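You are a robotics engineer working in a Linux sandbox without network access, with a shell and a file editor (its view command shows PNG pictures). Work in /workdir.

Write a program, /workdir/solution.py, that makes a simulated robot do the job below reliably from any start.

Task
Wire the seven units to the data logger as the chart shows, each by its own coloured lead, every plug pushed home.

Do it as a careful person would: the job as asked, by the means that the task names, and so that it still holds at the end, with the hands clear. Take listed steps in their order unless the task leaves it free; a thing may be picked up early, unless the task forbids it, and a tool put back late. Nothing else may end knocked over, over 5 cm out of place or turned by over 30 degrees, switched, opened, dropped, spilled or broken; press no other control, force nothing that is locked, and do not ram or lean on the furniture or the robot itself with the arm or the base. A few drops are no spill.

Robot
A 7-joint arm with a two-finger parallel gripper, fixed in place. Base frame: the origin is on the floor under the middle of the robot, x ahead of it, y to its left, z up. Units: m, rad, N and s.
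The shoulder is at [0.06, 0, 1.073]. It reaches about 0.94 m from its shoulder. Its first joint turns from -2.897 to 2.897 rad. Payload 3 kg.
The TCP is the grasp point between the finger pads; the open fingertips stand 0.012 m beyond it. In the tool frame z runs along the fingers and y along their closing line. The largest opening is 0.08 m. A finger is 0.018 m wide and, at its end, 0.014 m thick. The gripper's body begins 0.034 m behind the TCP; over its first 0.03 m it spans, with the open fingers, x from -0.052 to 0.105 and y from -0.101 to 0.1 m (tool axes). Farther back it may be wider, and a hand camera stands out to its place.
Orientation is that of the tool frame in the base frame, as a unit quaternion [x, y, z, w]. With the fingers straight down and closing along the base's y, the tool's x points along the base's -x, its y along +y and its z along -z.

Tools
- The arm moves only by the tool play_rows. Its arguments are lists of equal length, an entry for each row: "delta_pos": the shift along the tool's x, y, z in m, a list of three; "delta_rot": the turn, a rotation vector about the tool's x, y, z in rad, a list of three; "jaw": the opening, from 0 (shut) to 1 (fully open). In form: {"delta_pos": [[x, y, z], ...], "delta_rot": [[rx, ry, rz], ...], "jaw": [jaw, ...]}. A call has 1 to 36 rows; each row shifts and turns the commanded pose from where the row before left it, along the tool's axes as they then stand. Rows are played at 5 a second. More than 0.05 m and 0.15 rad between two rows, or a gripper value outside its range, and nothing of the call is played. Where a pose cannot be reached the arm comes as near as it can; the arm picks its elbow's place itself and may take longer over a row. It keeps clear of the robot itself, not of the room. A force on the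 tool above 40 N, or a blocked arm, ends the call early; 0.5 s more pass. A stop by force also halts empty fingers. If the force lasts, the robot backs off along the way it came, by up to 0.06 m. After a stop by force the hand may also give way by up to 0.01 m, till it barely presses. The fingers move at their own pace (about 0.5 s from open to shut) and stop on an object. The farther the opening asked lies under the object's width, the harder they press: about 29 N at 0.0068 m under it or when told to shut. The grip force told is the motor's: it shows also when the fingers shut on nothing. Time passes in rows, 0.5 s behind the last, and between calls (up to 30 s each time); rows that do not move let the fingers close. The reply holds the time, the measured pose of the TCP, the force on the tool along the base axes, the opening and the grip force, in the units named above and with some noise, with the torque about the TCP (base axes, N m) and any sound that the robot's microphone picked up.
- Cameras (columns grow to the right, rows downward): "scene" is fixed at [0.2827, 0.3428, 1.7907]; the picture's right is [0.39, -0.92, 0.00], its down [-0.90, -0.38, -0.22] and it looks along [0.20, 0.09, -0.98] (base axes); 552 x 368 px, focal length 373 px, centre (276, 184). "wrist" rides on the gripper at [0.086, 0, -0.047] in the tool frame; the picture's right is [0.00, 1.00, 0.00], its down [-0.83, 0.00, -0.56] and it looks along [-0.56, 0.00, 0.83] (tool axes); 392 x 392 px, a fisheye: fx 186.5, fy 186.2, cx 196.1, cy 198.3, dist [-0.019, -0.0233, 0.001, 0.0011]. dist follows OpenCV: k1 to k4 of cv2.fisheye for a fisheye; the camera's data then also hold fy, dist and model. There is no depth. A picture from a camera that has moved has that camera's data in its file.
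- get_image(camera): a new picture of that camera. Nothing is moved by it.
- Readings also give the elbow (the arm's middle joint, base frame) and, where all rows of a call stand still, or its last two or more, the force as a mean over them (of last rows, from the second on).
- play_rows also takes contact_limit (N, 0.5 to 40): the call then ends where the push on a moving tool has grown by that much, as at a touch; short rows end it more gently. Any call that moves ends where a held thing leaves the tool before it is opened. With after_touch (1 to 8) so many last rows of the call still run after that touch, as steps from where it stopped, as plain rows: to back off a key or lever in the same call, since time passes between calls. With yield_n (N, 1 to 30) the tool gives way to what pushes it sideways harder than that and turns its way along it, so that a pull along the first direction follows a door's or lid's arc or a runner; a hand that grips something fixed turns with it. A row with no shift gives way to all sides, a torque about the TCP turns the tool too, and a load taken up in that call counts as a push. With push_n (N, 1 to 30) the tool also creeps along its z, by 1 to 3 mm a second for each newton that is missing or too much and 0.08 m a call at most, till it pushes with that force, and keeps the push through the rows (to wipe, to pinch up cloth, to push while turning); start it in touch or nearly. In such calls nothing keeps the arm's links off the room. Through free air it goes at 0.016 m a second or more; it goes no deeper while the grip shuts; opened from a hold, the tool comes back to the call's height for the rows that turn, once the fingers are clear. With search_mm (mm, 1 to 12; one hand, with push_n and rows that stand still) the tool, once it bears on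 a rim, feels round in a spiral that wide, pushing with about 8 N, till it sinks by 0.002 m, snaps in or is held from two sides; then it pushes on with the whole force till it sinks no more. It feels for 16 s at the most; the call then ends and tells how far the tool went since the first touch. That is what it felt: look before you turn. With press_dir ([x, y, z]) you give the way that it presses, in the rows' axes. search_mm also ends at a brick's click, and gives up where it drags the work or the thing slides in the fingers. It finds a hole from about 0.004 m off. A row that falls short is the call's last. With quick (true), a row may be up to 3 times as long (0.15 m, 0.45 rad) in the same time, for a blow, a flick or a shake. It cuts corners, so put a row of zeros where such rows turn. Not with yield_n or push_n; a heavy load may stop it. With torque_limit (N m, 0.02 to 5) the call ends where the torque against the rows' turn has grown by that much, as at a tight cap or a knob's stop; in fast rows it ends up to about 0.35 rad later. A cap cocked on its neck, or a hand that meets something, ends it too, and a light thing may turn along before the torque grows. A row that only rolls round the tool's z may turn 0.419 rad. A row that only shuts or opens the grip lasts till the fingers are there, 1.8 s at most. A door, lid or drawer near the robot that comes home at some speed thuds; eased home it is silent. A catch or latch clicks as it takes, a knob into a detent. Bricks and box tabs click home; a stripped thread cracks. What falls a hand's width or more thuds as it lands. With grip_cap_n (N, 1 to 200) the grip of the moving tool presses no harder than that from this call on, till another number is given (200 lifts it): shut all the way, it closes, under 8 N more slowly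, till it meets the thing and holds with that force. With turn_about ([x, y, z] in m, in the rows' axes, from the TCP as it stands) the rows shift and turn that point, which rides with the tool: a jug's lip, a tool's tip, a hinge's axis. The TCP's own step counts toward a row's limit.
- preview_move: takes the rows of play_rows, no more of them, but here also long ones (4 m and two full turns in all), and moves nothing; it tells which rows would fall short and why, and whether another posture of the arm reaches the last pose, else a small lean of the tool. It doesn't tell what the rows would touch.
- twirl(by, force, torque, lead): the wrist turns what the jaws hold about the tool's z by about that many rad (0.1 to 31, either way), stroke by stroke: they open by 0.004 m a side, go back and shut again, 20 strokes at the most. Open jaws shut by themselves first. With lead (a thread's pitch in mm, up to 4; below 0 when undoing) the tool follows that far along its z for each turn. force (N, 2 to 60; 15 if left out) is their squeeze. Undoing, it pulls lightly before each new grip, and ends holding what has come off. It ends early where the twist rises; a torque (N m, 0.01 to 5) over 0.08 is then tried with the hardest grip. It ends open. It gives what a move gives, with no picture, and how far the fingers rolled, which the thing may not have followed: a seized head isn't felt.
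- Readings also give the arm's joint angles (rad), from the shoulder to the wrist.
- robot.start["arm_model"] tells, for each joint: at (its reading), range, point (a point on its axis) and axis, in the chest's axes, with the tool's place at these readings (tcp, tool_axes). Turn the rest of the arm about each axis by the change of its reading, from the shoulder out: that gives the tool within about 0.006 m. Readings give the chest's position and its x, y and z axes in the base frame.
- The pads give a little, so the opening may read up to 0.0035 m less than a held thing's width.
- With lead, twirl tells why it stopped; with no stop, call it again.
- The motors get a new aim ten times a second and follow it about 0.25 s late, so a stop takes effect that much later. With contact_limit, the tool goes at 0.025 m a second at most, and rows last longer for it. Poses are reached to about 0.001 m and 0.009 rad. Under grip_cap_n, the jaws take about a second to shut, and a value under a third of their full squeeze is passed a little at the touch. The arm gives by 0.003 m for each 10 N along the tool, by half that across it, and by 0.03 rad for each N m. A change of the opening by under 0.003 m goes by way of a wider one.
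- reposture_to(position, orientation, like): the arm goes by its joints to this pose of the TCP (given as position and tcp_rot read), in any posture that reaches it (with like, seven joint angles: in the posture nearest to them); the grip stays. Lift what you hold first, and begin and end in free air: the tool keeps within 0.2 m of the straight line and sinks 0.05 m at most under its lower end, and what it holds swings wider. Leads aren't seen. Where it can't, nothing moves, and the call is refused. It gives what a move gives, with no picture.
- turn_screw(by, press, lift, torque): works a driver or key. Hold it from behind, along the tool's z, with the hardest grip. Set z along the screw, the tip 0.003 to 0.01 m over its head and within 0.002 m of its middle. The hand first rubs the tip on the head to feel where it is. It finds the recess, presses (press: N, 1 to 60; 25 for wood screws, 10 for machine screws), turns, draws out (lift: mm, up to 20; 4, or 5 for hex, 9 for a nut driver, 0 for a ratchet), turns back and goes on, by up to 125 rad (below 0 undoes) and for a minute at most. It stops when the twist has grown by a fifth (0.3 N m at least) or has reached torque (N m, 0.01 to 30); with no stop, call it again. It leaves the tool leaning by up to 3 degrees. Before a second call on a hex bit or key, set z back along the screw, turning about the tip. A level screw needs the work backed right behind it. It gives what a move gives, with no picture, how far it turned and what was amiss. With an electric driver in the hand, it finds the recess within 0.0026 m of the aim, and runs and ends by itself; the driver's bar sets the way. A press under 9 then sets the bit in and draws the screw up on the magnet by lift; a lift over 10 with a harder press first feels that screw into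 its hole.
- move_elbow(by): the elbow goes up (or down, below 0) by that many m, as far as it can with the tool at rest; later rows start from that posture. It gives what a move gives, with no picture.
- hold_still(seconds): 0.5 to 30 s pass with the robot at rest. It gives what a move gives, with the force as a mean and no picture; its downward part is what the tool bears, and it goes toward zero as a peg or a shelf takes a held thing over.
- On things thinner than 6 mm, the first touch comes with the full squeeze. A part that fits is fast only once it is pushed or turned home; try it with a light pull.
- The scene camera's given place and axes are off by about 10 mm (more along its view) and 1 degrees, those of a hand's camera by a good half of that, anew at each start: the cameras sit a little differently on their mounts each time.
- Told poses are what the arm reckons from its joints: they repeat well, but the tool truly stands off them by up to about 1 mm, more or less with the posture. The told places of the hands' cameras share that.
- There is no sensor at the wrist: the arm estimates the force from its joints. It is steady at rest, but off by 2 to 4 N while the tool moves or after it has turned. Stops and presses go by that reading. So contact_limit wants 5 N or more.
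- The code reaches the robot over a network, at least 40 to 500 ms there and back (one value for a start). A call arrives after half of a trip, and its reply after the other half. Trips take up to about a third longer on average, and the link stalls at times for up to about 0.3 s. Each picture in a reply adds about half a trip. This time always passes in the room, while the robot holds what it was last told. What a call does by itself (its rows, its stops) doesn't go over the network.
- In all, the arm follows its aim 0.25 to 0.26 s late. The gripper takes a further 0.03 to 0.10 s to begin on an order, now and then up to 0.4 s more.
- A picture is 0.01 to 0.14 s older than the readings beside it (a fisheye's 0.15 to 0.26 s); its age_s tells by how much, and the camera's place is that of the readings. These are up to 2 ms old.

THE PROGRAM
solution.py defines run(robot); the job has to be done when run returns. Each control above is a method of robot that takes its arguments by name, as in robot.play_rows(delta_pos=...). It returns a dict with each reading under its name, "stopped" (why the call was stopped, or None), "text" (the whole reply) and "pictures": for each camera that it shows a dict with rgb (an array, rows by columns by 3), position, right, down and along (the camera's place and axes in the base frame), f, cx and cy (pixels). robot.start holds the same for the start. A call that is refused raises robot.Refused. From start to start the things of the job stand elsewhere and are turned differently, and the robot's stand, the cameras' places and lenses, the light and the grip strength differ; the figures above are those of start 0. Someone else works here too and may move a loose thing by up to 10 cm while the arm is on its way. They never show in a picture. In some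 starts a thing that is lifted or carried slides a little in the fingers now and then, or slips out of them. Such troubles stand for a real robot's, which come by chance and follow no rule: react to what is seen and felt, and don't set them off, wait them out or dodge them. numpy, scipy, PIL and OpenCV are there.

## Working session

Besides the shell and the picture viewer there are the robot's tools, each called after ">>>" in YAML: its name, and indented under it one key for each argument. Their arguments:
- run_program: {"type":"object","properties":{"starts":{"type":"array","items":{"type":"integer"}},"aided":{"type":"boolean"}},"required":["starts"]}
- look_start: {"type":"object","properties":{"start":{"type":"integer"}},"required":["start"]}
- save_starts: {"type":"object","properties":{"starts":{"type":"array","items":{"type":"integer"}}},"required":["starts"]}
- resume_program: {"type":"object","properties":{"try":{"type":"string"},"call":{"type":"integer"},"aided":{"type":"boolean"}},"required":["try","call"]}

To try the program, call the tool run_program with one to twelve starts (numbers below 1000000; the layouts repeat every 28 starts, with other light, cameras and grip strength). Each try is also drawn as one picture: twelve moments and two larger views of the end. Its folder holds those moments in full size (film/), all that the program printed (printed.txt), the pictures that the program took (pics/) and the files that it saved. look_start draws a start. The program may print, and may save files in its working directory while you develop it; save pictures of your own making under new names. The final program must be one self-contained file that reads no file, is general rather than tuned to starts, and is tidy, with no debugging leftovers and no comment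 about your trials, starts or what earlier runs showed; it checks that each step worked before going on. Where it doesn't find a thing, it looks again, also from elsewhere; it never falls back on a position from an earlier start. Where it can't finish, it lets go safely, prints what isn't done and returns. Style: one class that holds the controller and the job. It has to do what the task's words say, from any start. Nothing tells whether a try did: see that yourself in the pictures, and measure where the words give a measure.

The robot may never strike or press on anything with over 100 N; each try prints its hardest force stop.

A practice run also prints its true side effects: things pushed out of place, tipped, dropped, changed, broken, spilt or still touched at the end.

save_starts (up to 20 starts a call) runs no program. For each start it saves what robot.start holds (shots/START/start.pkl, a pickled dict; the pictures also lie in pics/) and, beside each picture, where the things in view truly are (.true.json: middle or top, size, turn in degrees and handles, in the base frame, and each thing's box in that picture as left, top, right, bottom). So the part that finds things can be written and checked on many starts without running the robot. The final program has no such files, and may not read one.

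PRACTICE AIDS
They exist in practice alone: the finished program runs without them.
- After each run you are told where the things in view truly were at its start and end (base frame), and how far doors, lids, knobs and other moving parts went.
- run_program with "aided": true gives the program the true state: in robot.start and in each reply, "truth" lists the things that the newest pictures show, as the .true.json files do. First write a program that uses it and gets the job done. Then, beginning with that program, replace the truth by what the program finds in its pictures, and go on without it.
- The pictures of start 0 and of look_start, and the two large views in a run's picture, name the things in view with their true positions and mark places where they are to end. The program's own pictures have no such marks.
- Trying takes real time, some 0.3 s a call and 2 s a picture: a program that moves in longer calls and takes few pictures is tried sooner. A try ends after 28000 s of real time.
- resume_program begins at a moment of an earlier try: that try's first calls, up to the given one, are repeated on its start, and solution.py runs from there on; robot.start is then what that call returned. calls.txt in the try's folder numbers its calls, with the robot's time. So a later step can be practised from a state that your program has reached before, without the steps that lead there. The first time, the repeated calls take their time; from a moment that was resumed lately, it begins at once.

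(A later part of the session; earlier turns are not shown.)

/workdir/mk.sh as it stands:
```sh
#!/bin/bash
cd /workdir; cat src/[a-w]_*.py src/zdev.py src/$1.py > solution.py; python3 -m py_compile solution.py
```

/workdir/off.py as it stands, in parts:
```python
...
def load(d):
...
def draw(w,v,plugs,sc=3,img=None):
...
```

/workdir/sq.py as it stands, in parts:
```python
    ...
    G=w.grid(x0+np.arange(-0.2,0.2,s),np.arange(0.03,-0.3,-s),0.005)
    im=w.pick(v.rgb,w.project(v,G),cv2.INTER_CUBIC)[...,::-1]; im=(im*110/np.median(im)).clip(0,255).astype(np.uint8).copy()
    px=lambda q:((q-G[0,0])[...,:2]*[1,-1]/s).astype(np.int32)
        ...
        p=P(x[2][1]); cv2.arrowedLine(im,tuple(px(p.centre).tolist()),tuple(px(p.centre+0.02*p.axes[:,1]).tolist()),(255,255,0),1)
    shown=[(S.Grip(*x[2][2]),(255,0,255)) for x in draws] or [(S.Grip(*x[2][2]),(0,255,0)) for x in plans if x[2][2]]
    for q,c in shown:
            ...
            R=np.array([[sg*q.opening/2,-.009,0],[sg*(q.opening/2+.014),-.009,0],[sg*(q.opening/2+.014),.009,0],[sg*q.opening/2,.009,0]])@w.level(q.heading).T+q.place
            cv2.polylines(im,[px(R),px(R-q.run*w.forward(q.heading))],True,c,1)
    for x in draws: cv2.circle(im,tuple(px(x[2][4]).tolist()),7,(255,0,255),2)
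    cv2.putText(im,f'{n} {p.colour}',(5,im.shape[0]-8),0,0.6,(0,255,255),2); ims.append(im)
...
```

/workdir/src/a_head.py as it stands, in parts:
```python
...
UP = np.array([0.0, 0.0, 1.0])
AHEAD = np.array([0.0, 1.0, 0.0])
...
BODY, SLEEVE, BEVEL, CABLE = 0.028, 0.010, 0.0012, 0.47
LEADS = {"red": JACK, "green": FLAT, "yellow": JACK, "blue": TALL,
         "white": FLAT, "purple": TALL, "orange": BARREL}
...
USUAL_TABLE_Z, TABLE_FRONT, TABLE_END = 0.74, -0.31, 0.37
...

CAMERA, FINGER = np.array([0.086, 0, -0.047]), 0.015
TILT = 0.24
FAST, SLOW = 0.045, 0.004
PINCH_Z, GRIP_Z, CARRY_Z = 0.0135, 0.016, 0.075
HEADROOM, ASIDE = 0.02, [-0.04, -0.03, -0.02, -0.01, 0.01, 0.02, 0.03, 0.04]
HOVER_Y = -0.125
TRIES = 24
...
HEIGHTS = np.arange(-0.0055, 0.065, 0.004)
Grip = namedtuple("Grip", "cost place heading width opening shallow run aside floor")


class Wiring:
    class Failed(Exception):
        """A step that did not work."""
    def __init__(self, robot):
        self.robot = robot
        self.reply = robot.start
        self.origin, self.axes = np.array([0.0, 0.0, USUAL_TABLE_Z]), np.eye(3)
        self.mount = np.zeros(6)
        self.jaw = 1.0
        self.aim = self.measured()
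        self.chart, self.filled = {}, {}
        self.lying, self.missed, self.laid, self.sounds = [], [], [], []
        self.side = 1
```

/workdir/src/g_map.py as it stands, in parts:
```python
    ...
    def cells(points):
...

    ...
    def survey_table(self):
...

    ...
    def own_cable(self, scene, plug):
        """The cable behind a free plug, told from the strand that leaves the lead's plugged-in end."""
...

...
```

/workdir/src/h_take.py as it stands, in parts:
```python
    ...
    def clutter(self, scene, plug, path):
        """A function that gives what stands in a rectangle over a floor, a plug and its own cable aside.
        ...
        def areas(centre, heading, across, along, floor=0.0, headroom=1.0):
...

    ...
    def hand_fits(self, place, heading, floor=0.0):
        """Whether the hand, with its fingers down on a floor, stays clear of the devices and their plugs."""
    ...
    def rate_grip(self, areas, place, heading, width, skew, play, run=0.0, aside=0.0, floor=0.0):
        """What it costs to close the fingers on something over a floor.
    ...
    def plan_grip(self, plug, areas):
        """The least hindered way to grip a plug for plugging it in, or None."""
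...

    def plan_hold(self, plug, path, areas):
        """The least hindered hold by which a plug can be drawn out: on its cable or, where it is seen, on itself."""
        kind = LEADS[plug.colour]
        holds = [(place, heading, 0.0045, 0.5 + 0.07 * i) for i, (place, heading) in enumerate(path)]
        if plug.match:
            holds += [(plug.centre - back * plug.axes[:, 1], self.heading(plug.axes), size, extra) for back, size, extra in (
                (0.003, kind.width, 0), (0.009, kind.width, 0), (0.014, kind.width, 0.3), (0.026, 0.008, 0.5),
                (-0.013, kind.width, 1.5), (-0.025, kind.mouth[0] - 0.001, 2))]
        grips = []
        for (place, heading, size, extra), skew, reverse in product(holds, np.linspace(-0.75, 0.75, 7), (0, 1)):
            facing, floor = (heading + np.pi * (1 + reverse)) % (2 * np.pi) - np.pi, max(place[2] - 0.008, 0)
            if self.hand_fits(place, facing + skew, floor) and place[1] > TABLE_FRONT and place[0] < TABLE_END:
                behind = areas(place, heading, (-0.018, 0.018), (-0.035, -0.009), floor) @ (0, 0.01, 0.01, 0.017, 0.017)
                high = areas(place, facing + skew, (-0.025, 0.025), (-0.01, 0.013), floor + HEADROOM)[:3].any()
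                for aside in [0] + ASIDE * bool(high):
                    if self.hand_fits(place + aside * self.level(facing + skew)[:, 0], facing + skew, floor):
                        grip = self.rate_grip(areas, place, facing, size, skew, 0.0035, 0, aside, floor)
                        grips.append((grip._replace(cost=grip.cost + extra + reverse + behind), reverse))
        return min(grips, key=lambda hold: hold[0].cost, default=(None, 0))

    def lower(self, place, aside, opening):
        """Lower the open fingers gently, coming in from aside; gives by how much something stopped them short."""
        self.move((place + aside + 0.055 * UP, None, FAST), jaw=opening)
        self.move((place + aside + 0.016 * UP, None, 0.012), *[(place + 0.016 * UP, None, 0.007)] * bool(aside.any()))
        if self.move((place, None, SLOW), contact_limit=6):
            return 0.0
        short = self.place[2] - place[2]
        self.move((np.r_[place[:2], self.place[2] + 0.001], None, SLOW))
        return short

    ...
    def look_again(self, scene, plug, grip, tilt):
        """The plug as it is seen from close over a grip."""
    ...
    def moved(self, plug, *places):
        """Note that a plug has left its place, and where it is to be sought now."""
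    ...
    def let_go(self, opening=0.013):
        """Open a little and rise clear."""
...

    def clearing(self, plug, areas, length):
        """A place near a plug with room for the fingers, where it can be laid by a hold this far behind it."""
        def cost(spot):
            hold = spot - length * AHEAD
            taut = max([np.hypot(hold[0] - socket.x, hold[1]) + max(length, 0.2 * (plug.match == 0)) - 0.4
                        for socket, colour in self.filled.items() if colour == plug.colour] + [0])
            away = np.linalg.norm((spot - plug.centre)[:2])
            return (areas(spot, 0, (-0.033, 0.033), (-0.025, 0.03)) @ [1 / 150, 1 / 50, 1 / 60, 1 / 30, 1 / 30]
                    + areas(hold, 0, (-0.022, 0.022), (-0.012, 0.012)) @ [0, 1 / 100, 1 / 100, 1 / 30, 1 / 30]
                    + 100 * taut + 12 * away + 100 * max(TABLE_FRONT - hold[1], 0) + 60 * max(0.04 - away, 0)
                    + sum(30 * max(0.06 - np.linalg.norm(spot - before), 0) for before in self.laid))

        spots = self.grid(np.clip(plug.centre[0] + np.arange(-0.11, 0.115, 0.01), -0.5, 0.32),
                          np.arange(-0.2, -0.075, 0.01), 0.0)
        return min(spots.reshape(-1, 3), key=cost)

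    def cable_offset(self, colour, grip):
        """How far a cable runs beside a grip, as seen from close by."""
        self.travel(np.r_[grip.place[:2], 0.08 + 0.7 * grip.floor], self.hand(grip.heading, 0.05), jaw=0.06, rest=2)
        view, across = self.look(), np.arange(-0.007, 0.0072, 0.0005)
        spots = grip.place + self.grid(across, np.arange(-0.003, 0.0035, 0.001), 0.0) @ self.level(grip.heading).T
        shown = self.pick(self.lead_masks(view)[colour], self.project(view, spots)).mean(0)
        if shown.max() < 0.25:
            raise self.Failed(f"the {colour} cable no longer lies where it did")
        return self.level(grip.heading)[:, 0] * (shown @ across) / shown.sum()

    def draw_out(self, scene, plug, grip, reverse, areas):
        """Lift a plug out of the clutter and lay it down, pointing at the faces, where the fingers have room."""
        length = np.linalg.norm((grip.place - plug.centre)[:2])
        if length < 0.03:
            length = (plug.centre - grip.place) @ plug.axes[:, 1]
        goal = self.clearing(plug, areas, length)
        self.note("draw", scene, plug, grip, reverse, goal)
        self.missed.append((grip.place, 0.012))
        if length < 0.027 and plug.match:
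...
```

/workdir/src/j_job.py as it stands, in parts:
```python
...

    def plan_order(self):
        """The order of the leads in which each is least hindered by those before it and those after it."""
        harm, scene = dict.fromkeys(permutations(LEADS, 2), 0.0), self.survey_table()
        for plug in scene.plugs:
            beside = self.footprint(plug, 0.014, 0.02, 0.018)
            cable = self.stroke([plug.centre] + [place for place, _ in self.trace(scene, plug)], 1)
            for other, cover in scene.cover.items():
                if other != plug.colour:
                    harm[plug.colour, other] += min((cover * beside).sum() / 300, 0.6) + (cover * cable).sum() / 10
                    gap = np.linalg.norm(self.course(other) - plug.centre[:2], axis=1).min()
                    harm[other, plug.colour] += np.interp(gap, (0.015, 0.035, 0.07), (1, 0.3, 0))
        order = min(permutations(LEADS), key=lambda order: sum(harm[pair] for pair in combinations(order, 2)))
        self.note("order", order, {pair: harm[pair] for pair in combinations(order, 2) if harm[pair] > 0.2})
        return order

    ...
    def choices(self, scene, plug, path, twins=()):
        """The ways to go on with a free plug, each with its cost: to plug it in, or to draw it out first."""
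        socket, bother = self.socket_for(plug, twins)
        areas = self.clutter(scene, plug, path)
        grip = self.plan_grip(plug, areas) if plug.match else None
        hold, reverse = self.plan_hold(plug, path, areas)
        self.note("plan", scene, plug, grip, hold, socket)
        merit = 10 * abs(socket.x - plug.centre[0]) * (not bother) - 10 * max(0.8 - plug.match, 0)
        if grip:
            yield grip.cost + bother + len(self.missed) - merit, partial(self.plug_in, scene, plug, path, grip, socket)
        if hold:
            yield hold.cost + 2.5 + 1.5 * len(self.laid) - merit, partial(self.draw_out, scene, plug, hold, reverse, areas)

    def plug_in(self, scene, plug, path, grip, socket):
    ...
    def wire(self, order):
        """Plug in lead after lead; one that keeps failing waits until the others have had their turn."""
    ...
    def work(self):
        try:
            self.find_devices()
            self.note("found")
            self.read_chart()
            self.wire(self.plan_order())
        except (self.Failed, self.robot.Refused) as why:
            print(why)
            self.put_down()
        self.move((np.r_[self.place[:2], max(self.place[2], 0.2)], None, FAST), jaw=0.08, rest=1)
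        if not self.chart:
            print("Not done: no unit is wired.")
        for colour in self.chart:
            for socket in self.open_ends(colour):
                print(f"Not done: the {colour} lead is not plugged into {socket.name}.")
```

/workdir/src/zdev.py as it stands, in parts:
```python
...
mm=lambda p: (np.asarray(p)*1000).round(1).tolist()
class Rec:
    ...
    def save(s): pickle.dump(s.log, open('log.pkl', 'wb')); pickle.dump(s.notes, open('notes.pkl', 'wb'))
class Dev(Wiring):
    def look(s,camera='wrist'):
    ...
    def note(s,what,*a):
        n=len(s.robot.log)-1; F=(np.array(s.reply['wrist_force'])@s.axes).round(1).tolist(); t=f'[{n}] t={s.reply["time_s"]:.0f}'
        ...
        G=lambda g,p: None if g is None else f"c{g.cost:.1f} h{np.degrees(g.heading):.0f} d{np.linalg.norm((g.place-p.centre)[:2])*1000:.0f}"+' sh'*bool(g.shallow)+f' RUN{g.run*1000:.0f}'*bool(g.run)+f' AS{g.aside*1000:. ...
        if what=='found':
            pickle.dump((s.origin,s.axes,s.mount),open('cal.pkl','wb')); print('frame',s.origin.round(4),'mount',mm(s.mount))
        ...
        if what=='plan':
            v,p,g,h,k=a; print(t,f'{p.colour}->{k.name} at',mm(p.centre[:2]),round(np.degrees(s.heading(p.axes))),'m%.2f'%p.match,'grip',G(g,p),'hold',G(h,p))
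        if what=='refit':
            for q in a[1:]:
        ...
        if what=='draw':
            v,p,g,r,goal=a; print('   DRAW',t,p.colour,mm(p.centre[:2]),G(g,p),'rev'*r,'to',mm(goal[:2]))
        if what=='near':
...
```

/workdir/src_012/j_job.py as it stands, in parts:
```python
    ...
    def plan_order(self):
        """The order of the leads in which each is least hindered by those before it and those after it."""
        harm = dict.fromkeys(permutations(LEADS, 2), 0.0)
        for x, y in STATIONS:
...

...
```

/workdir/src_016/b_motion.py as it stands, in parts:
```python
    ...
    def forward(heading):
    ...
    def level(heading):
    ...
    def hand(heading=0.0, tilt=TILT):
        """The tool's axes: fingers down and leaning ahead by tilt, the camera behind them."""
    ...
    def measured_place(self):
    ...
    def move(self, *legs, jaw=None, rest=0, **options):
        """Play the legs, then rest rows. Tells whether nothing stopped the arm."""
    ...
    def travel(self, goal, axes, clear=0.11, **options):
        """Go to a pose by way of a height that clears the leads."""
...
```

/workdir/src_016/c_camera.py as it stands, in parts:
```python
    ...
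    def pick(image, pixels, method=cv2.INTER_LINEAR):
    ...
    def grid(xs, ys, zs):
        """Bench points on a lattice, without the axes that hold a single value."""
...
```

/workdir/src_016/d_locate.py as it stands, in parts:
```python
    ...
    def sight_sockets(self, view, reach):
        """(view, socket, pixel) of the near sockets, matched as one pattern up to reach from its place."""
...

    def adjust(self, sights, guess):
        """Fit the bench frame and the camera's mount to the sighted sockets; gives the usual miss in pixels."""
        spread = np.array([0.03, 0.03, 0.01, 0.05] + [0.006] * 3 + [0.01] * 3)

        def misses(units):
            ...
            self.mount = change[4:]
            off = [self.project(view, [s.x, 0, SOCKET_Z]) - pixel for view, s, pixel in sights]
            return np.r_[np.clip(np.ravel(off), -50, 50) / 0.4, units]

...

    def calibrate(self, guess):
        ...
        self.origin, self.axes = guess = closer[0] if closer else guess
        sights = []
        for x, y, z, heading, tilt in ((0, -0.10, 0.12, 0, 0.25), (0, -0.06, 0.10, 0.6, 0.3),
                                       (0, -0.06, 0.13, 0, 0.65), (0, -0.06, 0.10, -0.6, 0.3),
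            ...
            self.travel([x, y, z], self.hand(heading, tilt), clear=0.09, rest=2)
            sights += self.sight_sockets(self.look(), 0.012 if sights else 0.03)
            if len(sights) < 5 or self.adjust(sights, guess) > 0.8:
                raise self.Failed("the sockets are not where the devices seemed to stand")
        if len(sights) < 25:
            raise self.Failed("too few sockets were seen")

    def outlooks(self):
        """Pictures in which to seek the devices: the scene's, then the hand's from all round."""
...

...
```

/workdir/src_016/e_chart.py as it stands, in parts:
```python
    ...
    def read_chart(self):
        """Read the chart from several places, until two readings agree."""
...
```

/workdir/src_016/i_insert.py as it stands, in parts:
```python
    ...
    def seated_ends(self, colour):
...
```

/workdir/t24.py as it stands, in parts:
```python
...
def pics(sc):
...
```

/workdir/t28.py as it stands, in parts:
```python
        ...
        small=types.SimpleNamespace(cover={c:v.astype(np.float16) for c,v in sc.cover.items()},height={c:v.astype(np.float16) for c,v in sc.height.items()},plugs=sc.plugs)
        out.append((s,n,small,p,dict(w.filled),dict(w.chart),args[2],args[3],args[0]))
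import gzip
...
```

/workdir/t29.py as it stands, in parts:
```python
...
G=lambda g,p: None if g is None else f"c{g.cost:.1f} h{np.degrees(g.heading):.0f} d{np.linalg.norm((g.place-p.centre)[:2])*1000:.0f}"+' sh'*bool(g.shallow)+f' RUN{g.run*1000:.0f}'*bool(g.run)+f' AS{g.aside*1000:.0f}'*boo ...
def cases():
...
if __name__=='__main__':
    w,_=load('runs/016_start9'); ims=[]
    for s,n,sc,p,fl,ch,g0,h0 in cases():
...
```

View /workdir/v/a.png

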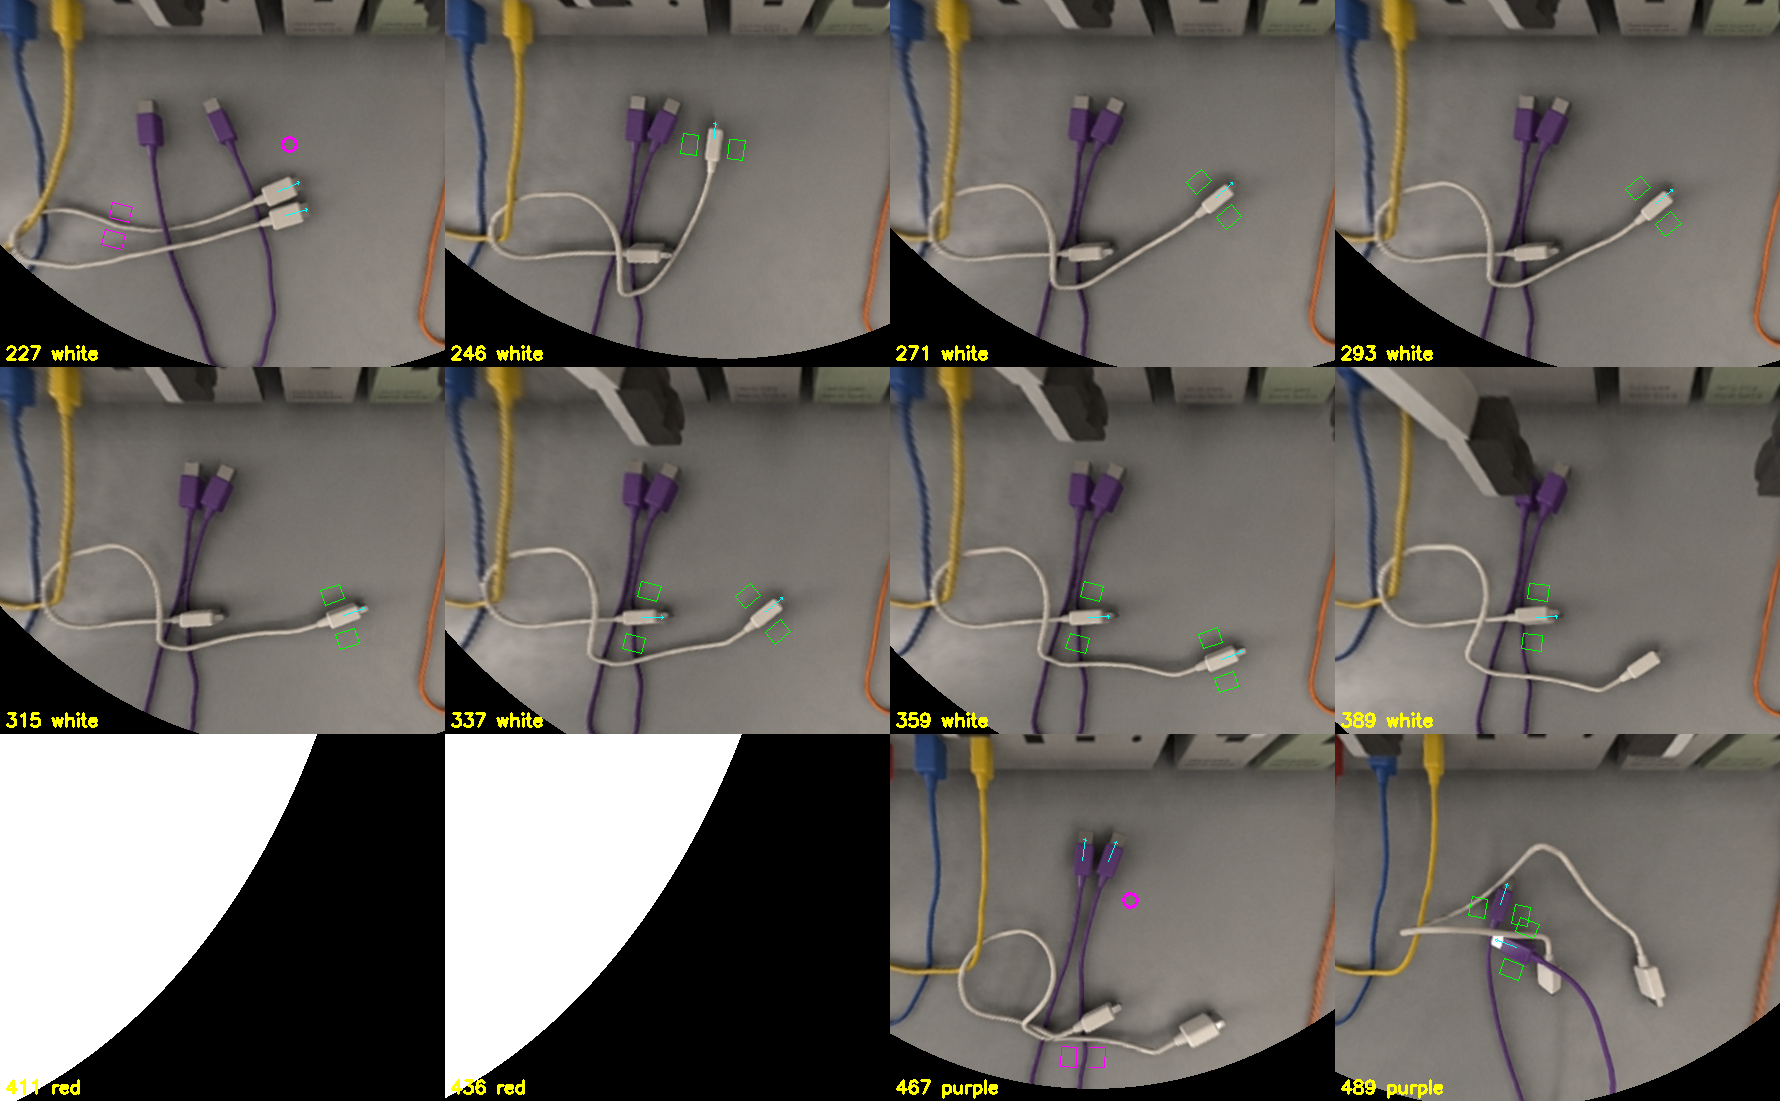

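```bash
cd /workdir && python3 - <<'E'
def rep(a,b):
    global s
    assert s.count(a)==1,(s.count(a),a)
    s=s.replace(a,b)
p='src/h_take.py'; s=open(p).read()
a=s.index("    def plan_hold("); b=s.index("    def lower(")
s=s[:a]+'''    def holds_on(self, plug, path, areas):
        """The least hindered hold at each place along a plug's cable and, where it is seen, on the plug itself."""
        kind = LEADS[plug.colour]
        places = [(place, heading, 0.0045, BODY / 2 + SLEEVE + 0.004 * (i + 1), 0.5 + 0.04 * i)
                  for i, (place, heading) in enumerate(path)]
        if plug.match:
            places += [(plug.centre - back * plug.axes[:, 1], self.heading(plug.axes), size, back, extra)
                       for back, size, extra in ((0.003, kind.width, 0), (0.009, kind.width, 0), (0.014, kind.width, 0.3),
                                                 (0.026, 0.008, 0.5), (-0.013, kind.width, 1.5),
                                                 (-0.025, kind.mouth[0] - 0.001, 2))]
        for place, heading, size, back, extra in places:
            floor, holds = max(place[2] - 0.008, 0), []
            for skew, reverse in product(np.linspace(-0.75, 0.75, 7), (0, 1)):
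                facing = (heading + np.pi * (1 + reverse)) % (2 * np.pi) - np.pi
                if self.hand_fits(place, facing + skew, floor) and place[1] > TABLE_FRONT and place[0] < TABLE_END:
                    high = areas(place, facing + skew, (-0.025, 0.025), (-0.01, 0.013), floor + HEADROOM)[:3].any()
                    for aside in [0] + ASIDE * bool(high):
                        if self.hand_fits(place + aside * self.level(facing + skew)[:, 0], facing + skew, floor):
                            grip = self.rate_grip(areas, place, facing, size, skew, 0.0035, 0, aside, floor)
                            holds.append(Hold(grip.cost + extra + reverse, grip, back, heading))
            yield from sorted(holds, key=lambda hold: hold.cost)[:1]

    def slack_left(self, plug, hold, place):
        """How much cable there is to spare between the lead's plugged-in end and a hold brought to a place."""
        return min([0.4 - max(hold.back, 0.2 * (plug.match == 0)) - np.hypot(place[0] - twin.centre[0], place[1])
                    for twin in self.seated_ends(plug.colour)], default=1)

    def unrest(self, plug, spot):
        """What it costs to bring a plug to a spot: far off, hardly off at all, or where it was laid before."""
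        away = np.linalg.norm((spot - plug.centre)[:2])
        return 12 * away + 60 * max(0.04 - away, 0) + sum(30 * max(0.06 - np.linalg.norm(spot - before), 0) for before in self.laid)

    def plan_lift(self, plug, hold, areas):
        """The cost of lifting a plug to a place with room for the fingers, and that place."""
        def cost(spot):
            place = spot - hold.back * AHEAD
            return (areas(spot, 0, (-0.033, 0.033), (-0.025, 0.03)) @ [1 / 150, 1 / 50, 1 / 60, 1 / 30, 1 / 30]
                    + areas(place, 0, (-0.022, 0.022), (-0.012, 0.012)) @ [0, 1 / 100, 1 / 100, 1 / 30, 1 / 30]
                    + 100 * max(-self.slack_left(plug, hold, place), 0) + self.unrest(plug, spot))

        behind = areas(hold.grip.place, hold.pointing, (-0.018, 0.018), (-0.035, -0.009), hold.grip.floor)
        spots = self.grid(np.clip(plug.centre[0] + np.arange(-0.11, 0.115, 0.01), -0.5, 0.32),
                          np.arange(-0.2, -0.075, 0.01), 0.0)
        spot = min(spots.reshape(-1, 3), key=cost)
        return behind @ (0, 0.01, 0.01, 0.017, 0.017) + 0.5 * cost(spot), spot

    def plan_drag(self, plug, hold, areas):
        """The cost of dragging a plug by its cable to a place with room for the fingers, and where the hand goes."""
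        start, kind, drags = hold.grip.place * [1, 1, 0], LEADS[plug.colour], []
        for far, veer in product((0.04, 0.055, 0.07, 0.09, 0.11), np.linspace(-1.2, 1.2, 9)):
            goal = start - far * self.forward(hold.pointing + veer)
            line = (plug.centre - goal) * [1, 1, 0]
            heading, pulled = np.arctan2(-line[0], line[1]), np.linalg.norm(line) - hold.back
            spot = goal + hold.back * self.forward(heading)
            fits = self.hand_fits(goal, hold.grip.heading) and goal[1] > TABLE_FRONT and goal[0] < TABLE_END
            if fits and pulled > 0.02:
                after = self.rate_grip(areas, spot, heading, kind.width, 0, 0.005).cost + 5 * (not self.hand_fits(spot, heading))
                snagged = areas(spot, heading, (-0.01, 0.01), (-0.02, pulled - 0.014)) @ (0.01, 0.01, 0.003, 0.005, 0.005)
                swept = areas(goal, hold.pointing + veer, (-0.018, 0.018), (-0.012, far - 0.01), hold.grip.floor)
                drags.append((1 + 0.4 * min(after, 10) + snagged + swept @ (0.003, 0.012, 0.02, 0.003, 0.3) + 0.4 * veer ** 2
                              + 100 * max(-self.slack_left(plug, hold, goal), 0) + 0.5 * self.unrest(plug, spot), goal))
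        return min(drags, key=lambda drag: drag[0], default=(np.inf, None))

    def plan_draw(self, plug, path, areas):
        """The least hindered way to free a plug, as a hold and a goal, or None.

        A cable that is lifted far behind its plug takes a lasting kink, so there it is only dragged.
        """
        best = None
        for hold in sorted(self.holds_on(plug, path, areas), key=lambda hold: hold.cost):
            if best is None or hold.cost + 0.3 < best[0].cost:
                cost, goal = (self.plan_lift if hold.back < LIFT_REACH else self.plan_drag)(plug, hold, areas)
                if hold.cost + cost < (best[0].cost if best else np.inf):
                    best = hold._replace(cost=hold.cost + cost), goal
        return best

'''+s[b:]
a=s.index("    def clearing("); b=s.index("    def cable_offset(")
s=s[:a]+s[b:]
a=s.index("    def draw_out(")
s=s[:a]+'''    def pinch(self, scene, plug, hold):
        """Take a hold on a plug or on its cable, and come off the table with it."""
        grip = hold.grip
        self.missed.append((grip.place, 0.012))
        if hold.back < 0.027:
            shift = self.look_again(scene, plug, grip, 0.05).centre - plug.centre
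        else:
            shift = self.cable_offset(plug.colour, grip)
        place = np.r_[(grip.place + shift)[:2], grip.floor + PINCH_Z + 0.004 * grip.shallow]
        aside = grip.aside * self.level(grip.heading)[:, 0]
        if self.lower(place, aside, grip.opening) > 0.004:
            raise self.Failed(f"something lies in the way of the fingers at the {plug.colour} lead")
        self.move(jaw=0, rest=1)
        if not max(0.0015, grip.width - 0.007) < self.reply["width"] < grip.width + 0.003:
            raise self.Failed(f"the fingers closed to {self.reply['width']:.4f} m on the {plug.colour} lead")
        self.missed.pop()
        self.move((self.place + aside + 0.004 * UP, None, 0.007))

    def lift(self, plug, hold, goal):
        """Lift a plug out of the clutter and lay it down at a goal, pointing at the faces."""
        pointing = (hold.pointing + np.pi) % (2 * np.pi) - np.pi
        heading = np.clip(hold.grip.heading - pointing, -2.1, 2.1)
        trail = self.forward(pointing + heading - hold.grip.heading)
        back = self.place + 0.014 * UP - (0.03 + max(plug.centre[1] + 0.01, 0)) * (hold.back > 0) * self.forward(pointing)
        back[1] = min(back[1], self.place[1])
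        down = np.r_[(goal - hold.back * trail)[:2], PINCH_Z + np.interp(hold.back, (0.035, 0.05), (0.007, 0.015))]
        while not self.hand_fits(down, heading):
            down[1] -= 0.01
        high = 0.06 + max(0.5 * abs(hold.back), 2 * hold.grip.floor)
        self.moved(plug, down + hold.back * trail)
        if not self.move((back, None, 0.012), (np.r_[back[:2], high], None, 0.02),
                         (np.r_[(down + (0.01 + hold.back / 2) * trail)[:2], high], self.hand(heading, 0.05), 0.02),
                         (down + 0.012 * UP + 0.008 * trail, None, 0.012)):
            raise self.Failed(f"the {plug.colour} lead caught on its way")
        self.move((down, None, SLOW), contact_limit=6)

    def drag(self, plug, hold, goal):
        """Pull a plug along the table by its cable, the fingers just over what lies there."""
        line, here = (plug.centre - goal) * [1, 1, 0], self.place
        self.moved(plug, goal + hold.back * line / np.linalg.norm(line))
        if not self.move((here + 0.012 * UP, None, 0.006), (goal + (here[2] + 0.012) * UP, None, 0.008)):
            raise self.Failed(f"the {plug.colour} lead caught on its way")

    def draw_out(self, scene, plug, hold, goal):
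        """Bring a plug to where the fingers have room."""
        self.note("draw", scene, plug, hold, goal)
        self.pinch(scene, plug, hold)
        (self.lift if hold.back < LIFT_REACH else self.drag)(plug, hold, goal)
        self.laid.append(self.lying[0].centre * [1, 1, 0])
        # A cable may spring up between the fingers; they open wide so as not to take it along.
        self.let_go(np.interp(hold.back, (0.035, 0.05), (0.013, 0.05)))
        self.note("freed")
'''
open(p,'w').write(s)

p='src/a_head.py'; s=open(p).read()
rep('''aside floor")
''','''aside floor")
Hold = namedtuple("Hold", "cost grip back pointing")
''')
rep("HOVER_Y = ","LIFT_REACH = 0.05\nHOVER_Y = ")
rep("CAMERA, FINGER = np.array([0.086, 0, -0.047]), 0.015","CAMERA, FINGER, FINGERTIP = np.array([0.086, 0, -0.047]), 0.015, 0.012")
rep("self.lying, self.missed,","self.sights, self.lying, self.missed,")
rep("self.sounds = [], [], [], []","self.sounds = [], [], [], [], []")
open(p,'w').write(s)

p='src/d_locate.py'; s=open(p).read()
rep('''    def adjust(self, sights, guess):''','''    def adjust(self, guess, height_spread=0.01):''')
rep("[0.03, 0.03, 0.01, 0.05]","[0.03, 0.03, height_spread, 0.05]")
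rep("for view, s, pixel in sights]","for view, s, pixel in self.sights]")
rep("        sights = []\n","        self.sights = []\n")
rep("            sights += self.sight_sockets(self.look(), 0.012 if sights else 0.03)\n            if len(sights) < 5 or self.adjust(sights, guess) > 0.8:",
    "            self.sights += self.sight_sockets(self.look(), 0.012 if self.sights else 0.03)\n            if len(self.sights) < 5 or self.adjust(guess) > 0.8:")
rep("        if len(sights) < 25:","        if len(self.sights) < 25:")
rep('''    def outlooks(self):''','''    def feel_table(self, scene):
        """Touch the table where no lead lies, and fit the bench frame to the height that is felt."""
        room = cv2.distanceTransform(np.uint8(np.max(list(scene.cover.values()), 0) < 0.3), cv2.DIST_L2, 3)
        spots = self.grid(np.arange(-0.3, 0.25, 0.004), np.arange(-0.2, -0.06, 0.004), 0.0)
        rooms = np.minimum(self.pick(room, self.cells(spots)), 35) - 20 * np.abs(spots[..., 0])
        for _ in range(3):
            spot = spots[np.unravel_index(rooms.argmax(), rooms.shape)]
            rooms[np.linalg.norm(spots - spot, axis=2) < 0.05] = -np.inf
            self.travel(spot + 0.05 * UP, self.hand(0, 0), jaw=0)
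            self.move((spot + (FINGERTIP + 0.007) * UP, None, 0.008), rest=1)
            touched = not self.move((spot + (FINGERTIP - 0.012) * UP, None, 0.001), contact_limit=7)
            height = self.measured_place()[2] - FINGERTIP
            self.note("touch", spot, height)
            self.move((spot + 0.05 * UP, None, 0.02))
            if touched and -0.007 < height < 0.002:
                self.adjust((self.origin + height * UP, self.axes), 0.0001)
                return

    def outlooks(self):''')
open(p,'w').write(s)

p='src/j_job.py'; s=open(p).read()
rep("def plan_order(self):","def plan_order(self, scene):")
rep("harm, scene = dict.fromkeys(permutations(LEADS, 2), 0.0), self.survey_table()","harm = dict.fromkeys(permutations(LEADS, 2), 0.0)")
rep('''            self.note("found")
            self.read_chart()
            self.wire(self.plan_order())
''','''            self.read_chart()
            scene = self.survey_table()
            self.feel_table(scene)
            self.note("found")
            self.wire(self.plan_order(scene))
''')
rep('''        hold, reverse = self.plan_hold(plug, path, areas)
        self.note("plan", scene, plug, grip, hold, socket)
''','''        draw = self.plan_draw(plug, path, areas) if not grip or grip.cost + bother + len(self.missed) > 2.5 else None
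        self.note("plan", scene, plug, grip, draw and draw[0], socket)
''')
rep('''        if hold:
            yield hold.cost + 2.5 + 1.5 * len(self.laid) - merit, partial(self.draw_out, scene, plug, hold, reverse, areas)
''','''        if draw:
            yield draw[0].cost + 2 + 1.5 * len(self.laid) - merit, partial(self.draw_out, scene, plug, *draw)
''')
open(p,'w').write(s)

p='src/zdev.py'; s=open(p).read()
rep("        if what=='found':","        H=lambda h,p: None if h is None else f'{h.cost:.1f} b{h.back*1000:.0f} ('+G(h.grip,p)+')'\n        if what=='touch': print('     touch',mm(a[0]),mm(a[1]),F,s.origin[2].round(4),s.reply['position'][2])\n        if what=='found':")
rep("'hold',G(h,p))","'hold',H(h,p))")
rep("v,p,g,r,goal=a; print('   DRAW',t,p.colour,mm(p.centre[:2]),G(g,p),'rev'*r,'to',mm(goal[:2]))","v,p,h,goal=a; print('   DRAW',t,p.colour,mm(p.centre[:2]),H(h,p),'to',mm(goal[:2]))")
open(p,'w').write(s)

p='sq.py'; s=open(p).read()
rep("S.Grip(*x[2][2]),(255,0,255)","S.Grip(*x[2][2][1]),(255,0,255)")
rep("px(x[2][4])","px(x[2][3])")
rep("im=(im*110/np.median(im))","im=(im*110/np.median(im[im>5]))")
rep("px(R-q.run*w.forward(q.heading))","px(R-q.run*w.forward(q.heading)+q.aside*w.level(q.heading)[:,0])")
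open(p,'w').write(s)
E
./mk.sh x2; sed -i 's/out.append((s,n,small/out.append((s,n,small/' t28.py; python3 t28.py 017_start13 017_start62 &
cat > t34.py <<'E'
from t29 import *
w,_=load('runs/016_start9'); ims=[]
for s,n,sc,p,fl,ch,g0,h0 in cases():
    if s.endswith('34') and n>300 or s.endswith('13') and n>500: continue
    w.filled,w.chart=fl,ch; t=time.time()
    path=w.own_cable(sc,p); A=w.clutter(sc,p,path); g=w.plan_grip(p,A)
    if g and g.cost<3: continue
    d=w.plan_draw(p,path,A)
    if d is None: print(s,n,'NONE'); continue
    h,goal=d
    if h.back>0.05 or h.cost>5:
        print(s[9:],n,p.colour,'grip',G(g,p),'| draw %.1f b%.0f'%(h.cost,h.back*1000),G(h.grip,p),'%.1fs'%(time.time()-t))
        col,hm=pics(sc); im=(col//2).copy(); im=cv2.resize(im,None,fx=1.1,fy=1.1); px=lambda q:(w.cells(q)*1.1).astype(np.int32); T=lambda q:tuple(px(q).tolist()); q=h.grip
        for sg in (-1,1):
            R=np.array([[sg*q.opening/2,-.009,0],[sg*(q.opening/2+.014),-.009,0],[sg*(q.opening/2+.014),.009,0],[sg*q.opening/2,.009,0]])@w.level(q.heading).T+q.place
            cv2.polylines(im,[px(R)],True,(255,0,255),1)
        cv2.circle(im,T(p.centre),4,(255,255,255),-1)
        if h.back>=0.05:
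            cv2.arrowedLine(im,T(q.place),T(goal),(255,255,0),1); L=(p.centre-goal)*[1,1,0]; cv2.circle(im,T(goal+h.back*L/np.linalg.norm(L)),7,(255,255,255),1)
        else: cv2.circle(im,T(goal),7,(255,0,255),2)
        x=int(np.clip((px(p.centre)[0]+px(goal)[0])/2,145,1170)); im=im[120:470,x-145:x+145][::-1].copy(); cv2.putText(im,f"{s[9:]} {n} {p.colour} {h.cost:.1f}",(3,343),0,0.45,(255,255,255),1); im[:,0]=128; im[0]=128; ims.append(im)
save(ims[:24])
E
wait; python3 t34.py
```

```text
29 266 blue grip c29.7 h-10 d6 sh RUN50 | draw 3.4 b160 c0.3 h24 d158 0.8s
29 288 blue grip c42.4 h39 d3 sh RUN35 | draw 9.3 b-25 c1.8 h-15 d25 1.2s
29 313 blue grip c33.5 h21 d6 sh RUN35 | draw 10.2 b-25 c2.5 h-7 d25 1.4s
29 407 red grip c19.7 h4 d6 sh RUN20 | draw 6.7 b124 c0.5 h-5 d124 1.1s
29 407 red grip c17.9 h26 d6 sh RUN50 | draw 3.5 b136 c0.3 h34 d136 1.0s
33 285 green grip None | draw 8.2 b160 c0.3 h5 d155 0.8s
35 255 red grip c12.5 h-28 d6 RUN50 | draw 2.6 b64 c0.3 h-36 d64 1.7s
34 158 white grip c20.1 h9 d1 | draw 4.0 b220 c0.3 h-20 d187 0.5s
9 277 red grip None | draw 6.1 b52 c1.6 h32 d52 AS-30 0.5s
11 239 yellow grip None | draw 6.3 b60 c1.8 h-13 d60 AS-20 fl3 0.9s
11 256 yellow grip None | draw 6.1 b60 c1.7 h-15 d60 0.6s
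11 300 purple grip None | draw 6.5 b68 c3.0 h-29 d68 AS40 0.4s
13 227 white grip c15.5 h-67 d6 sh RUN35 | draw 4.6 b152 c0.3 h-105 d149 1.3s
13 467 purple grip c21.5 h-21 d6 sh RUN50 | draw 3.9 b180 c0.3 h-1 d177 1.1s
13 467 purple grip c13.9 h-6 d6 sh RUN35 | draw 4.0 b176 c0.3 h-15 d176 1.2s
13 489 purple grip c4.3 h-11 d6 sh | draw 3.1 b64 c0.3 h4 d63 1.4s
62 158 white grip c20.1 h8 d1 | draw 4.0 b216 c0.3 h-29 d184 1.2s
62 327 red grip c14.2 h38 d2 | draw 4.7 b192 c0.3 h67 d188 1.5s
```

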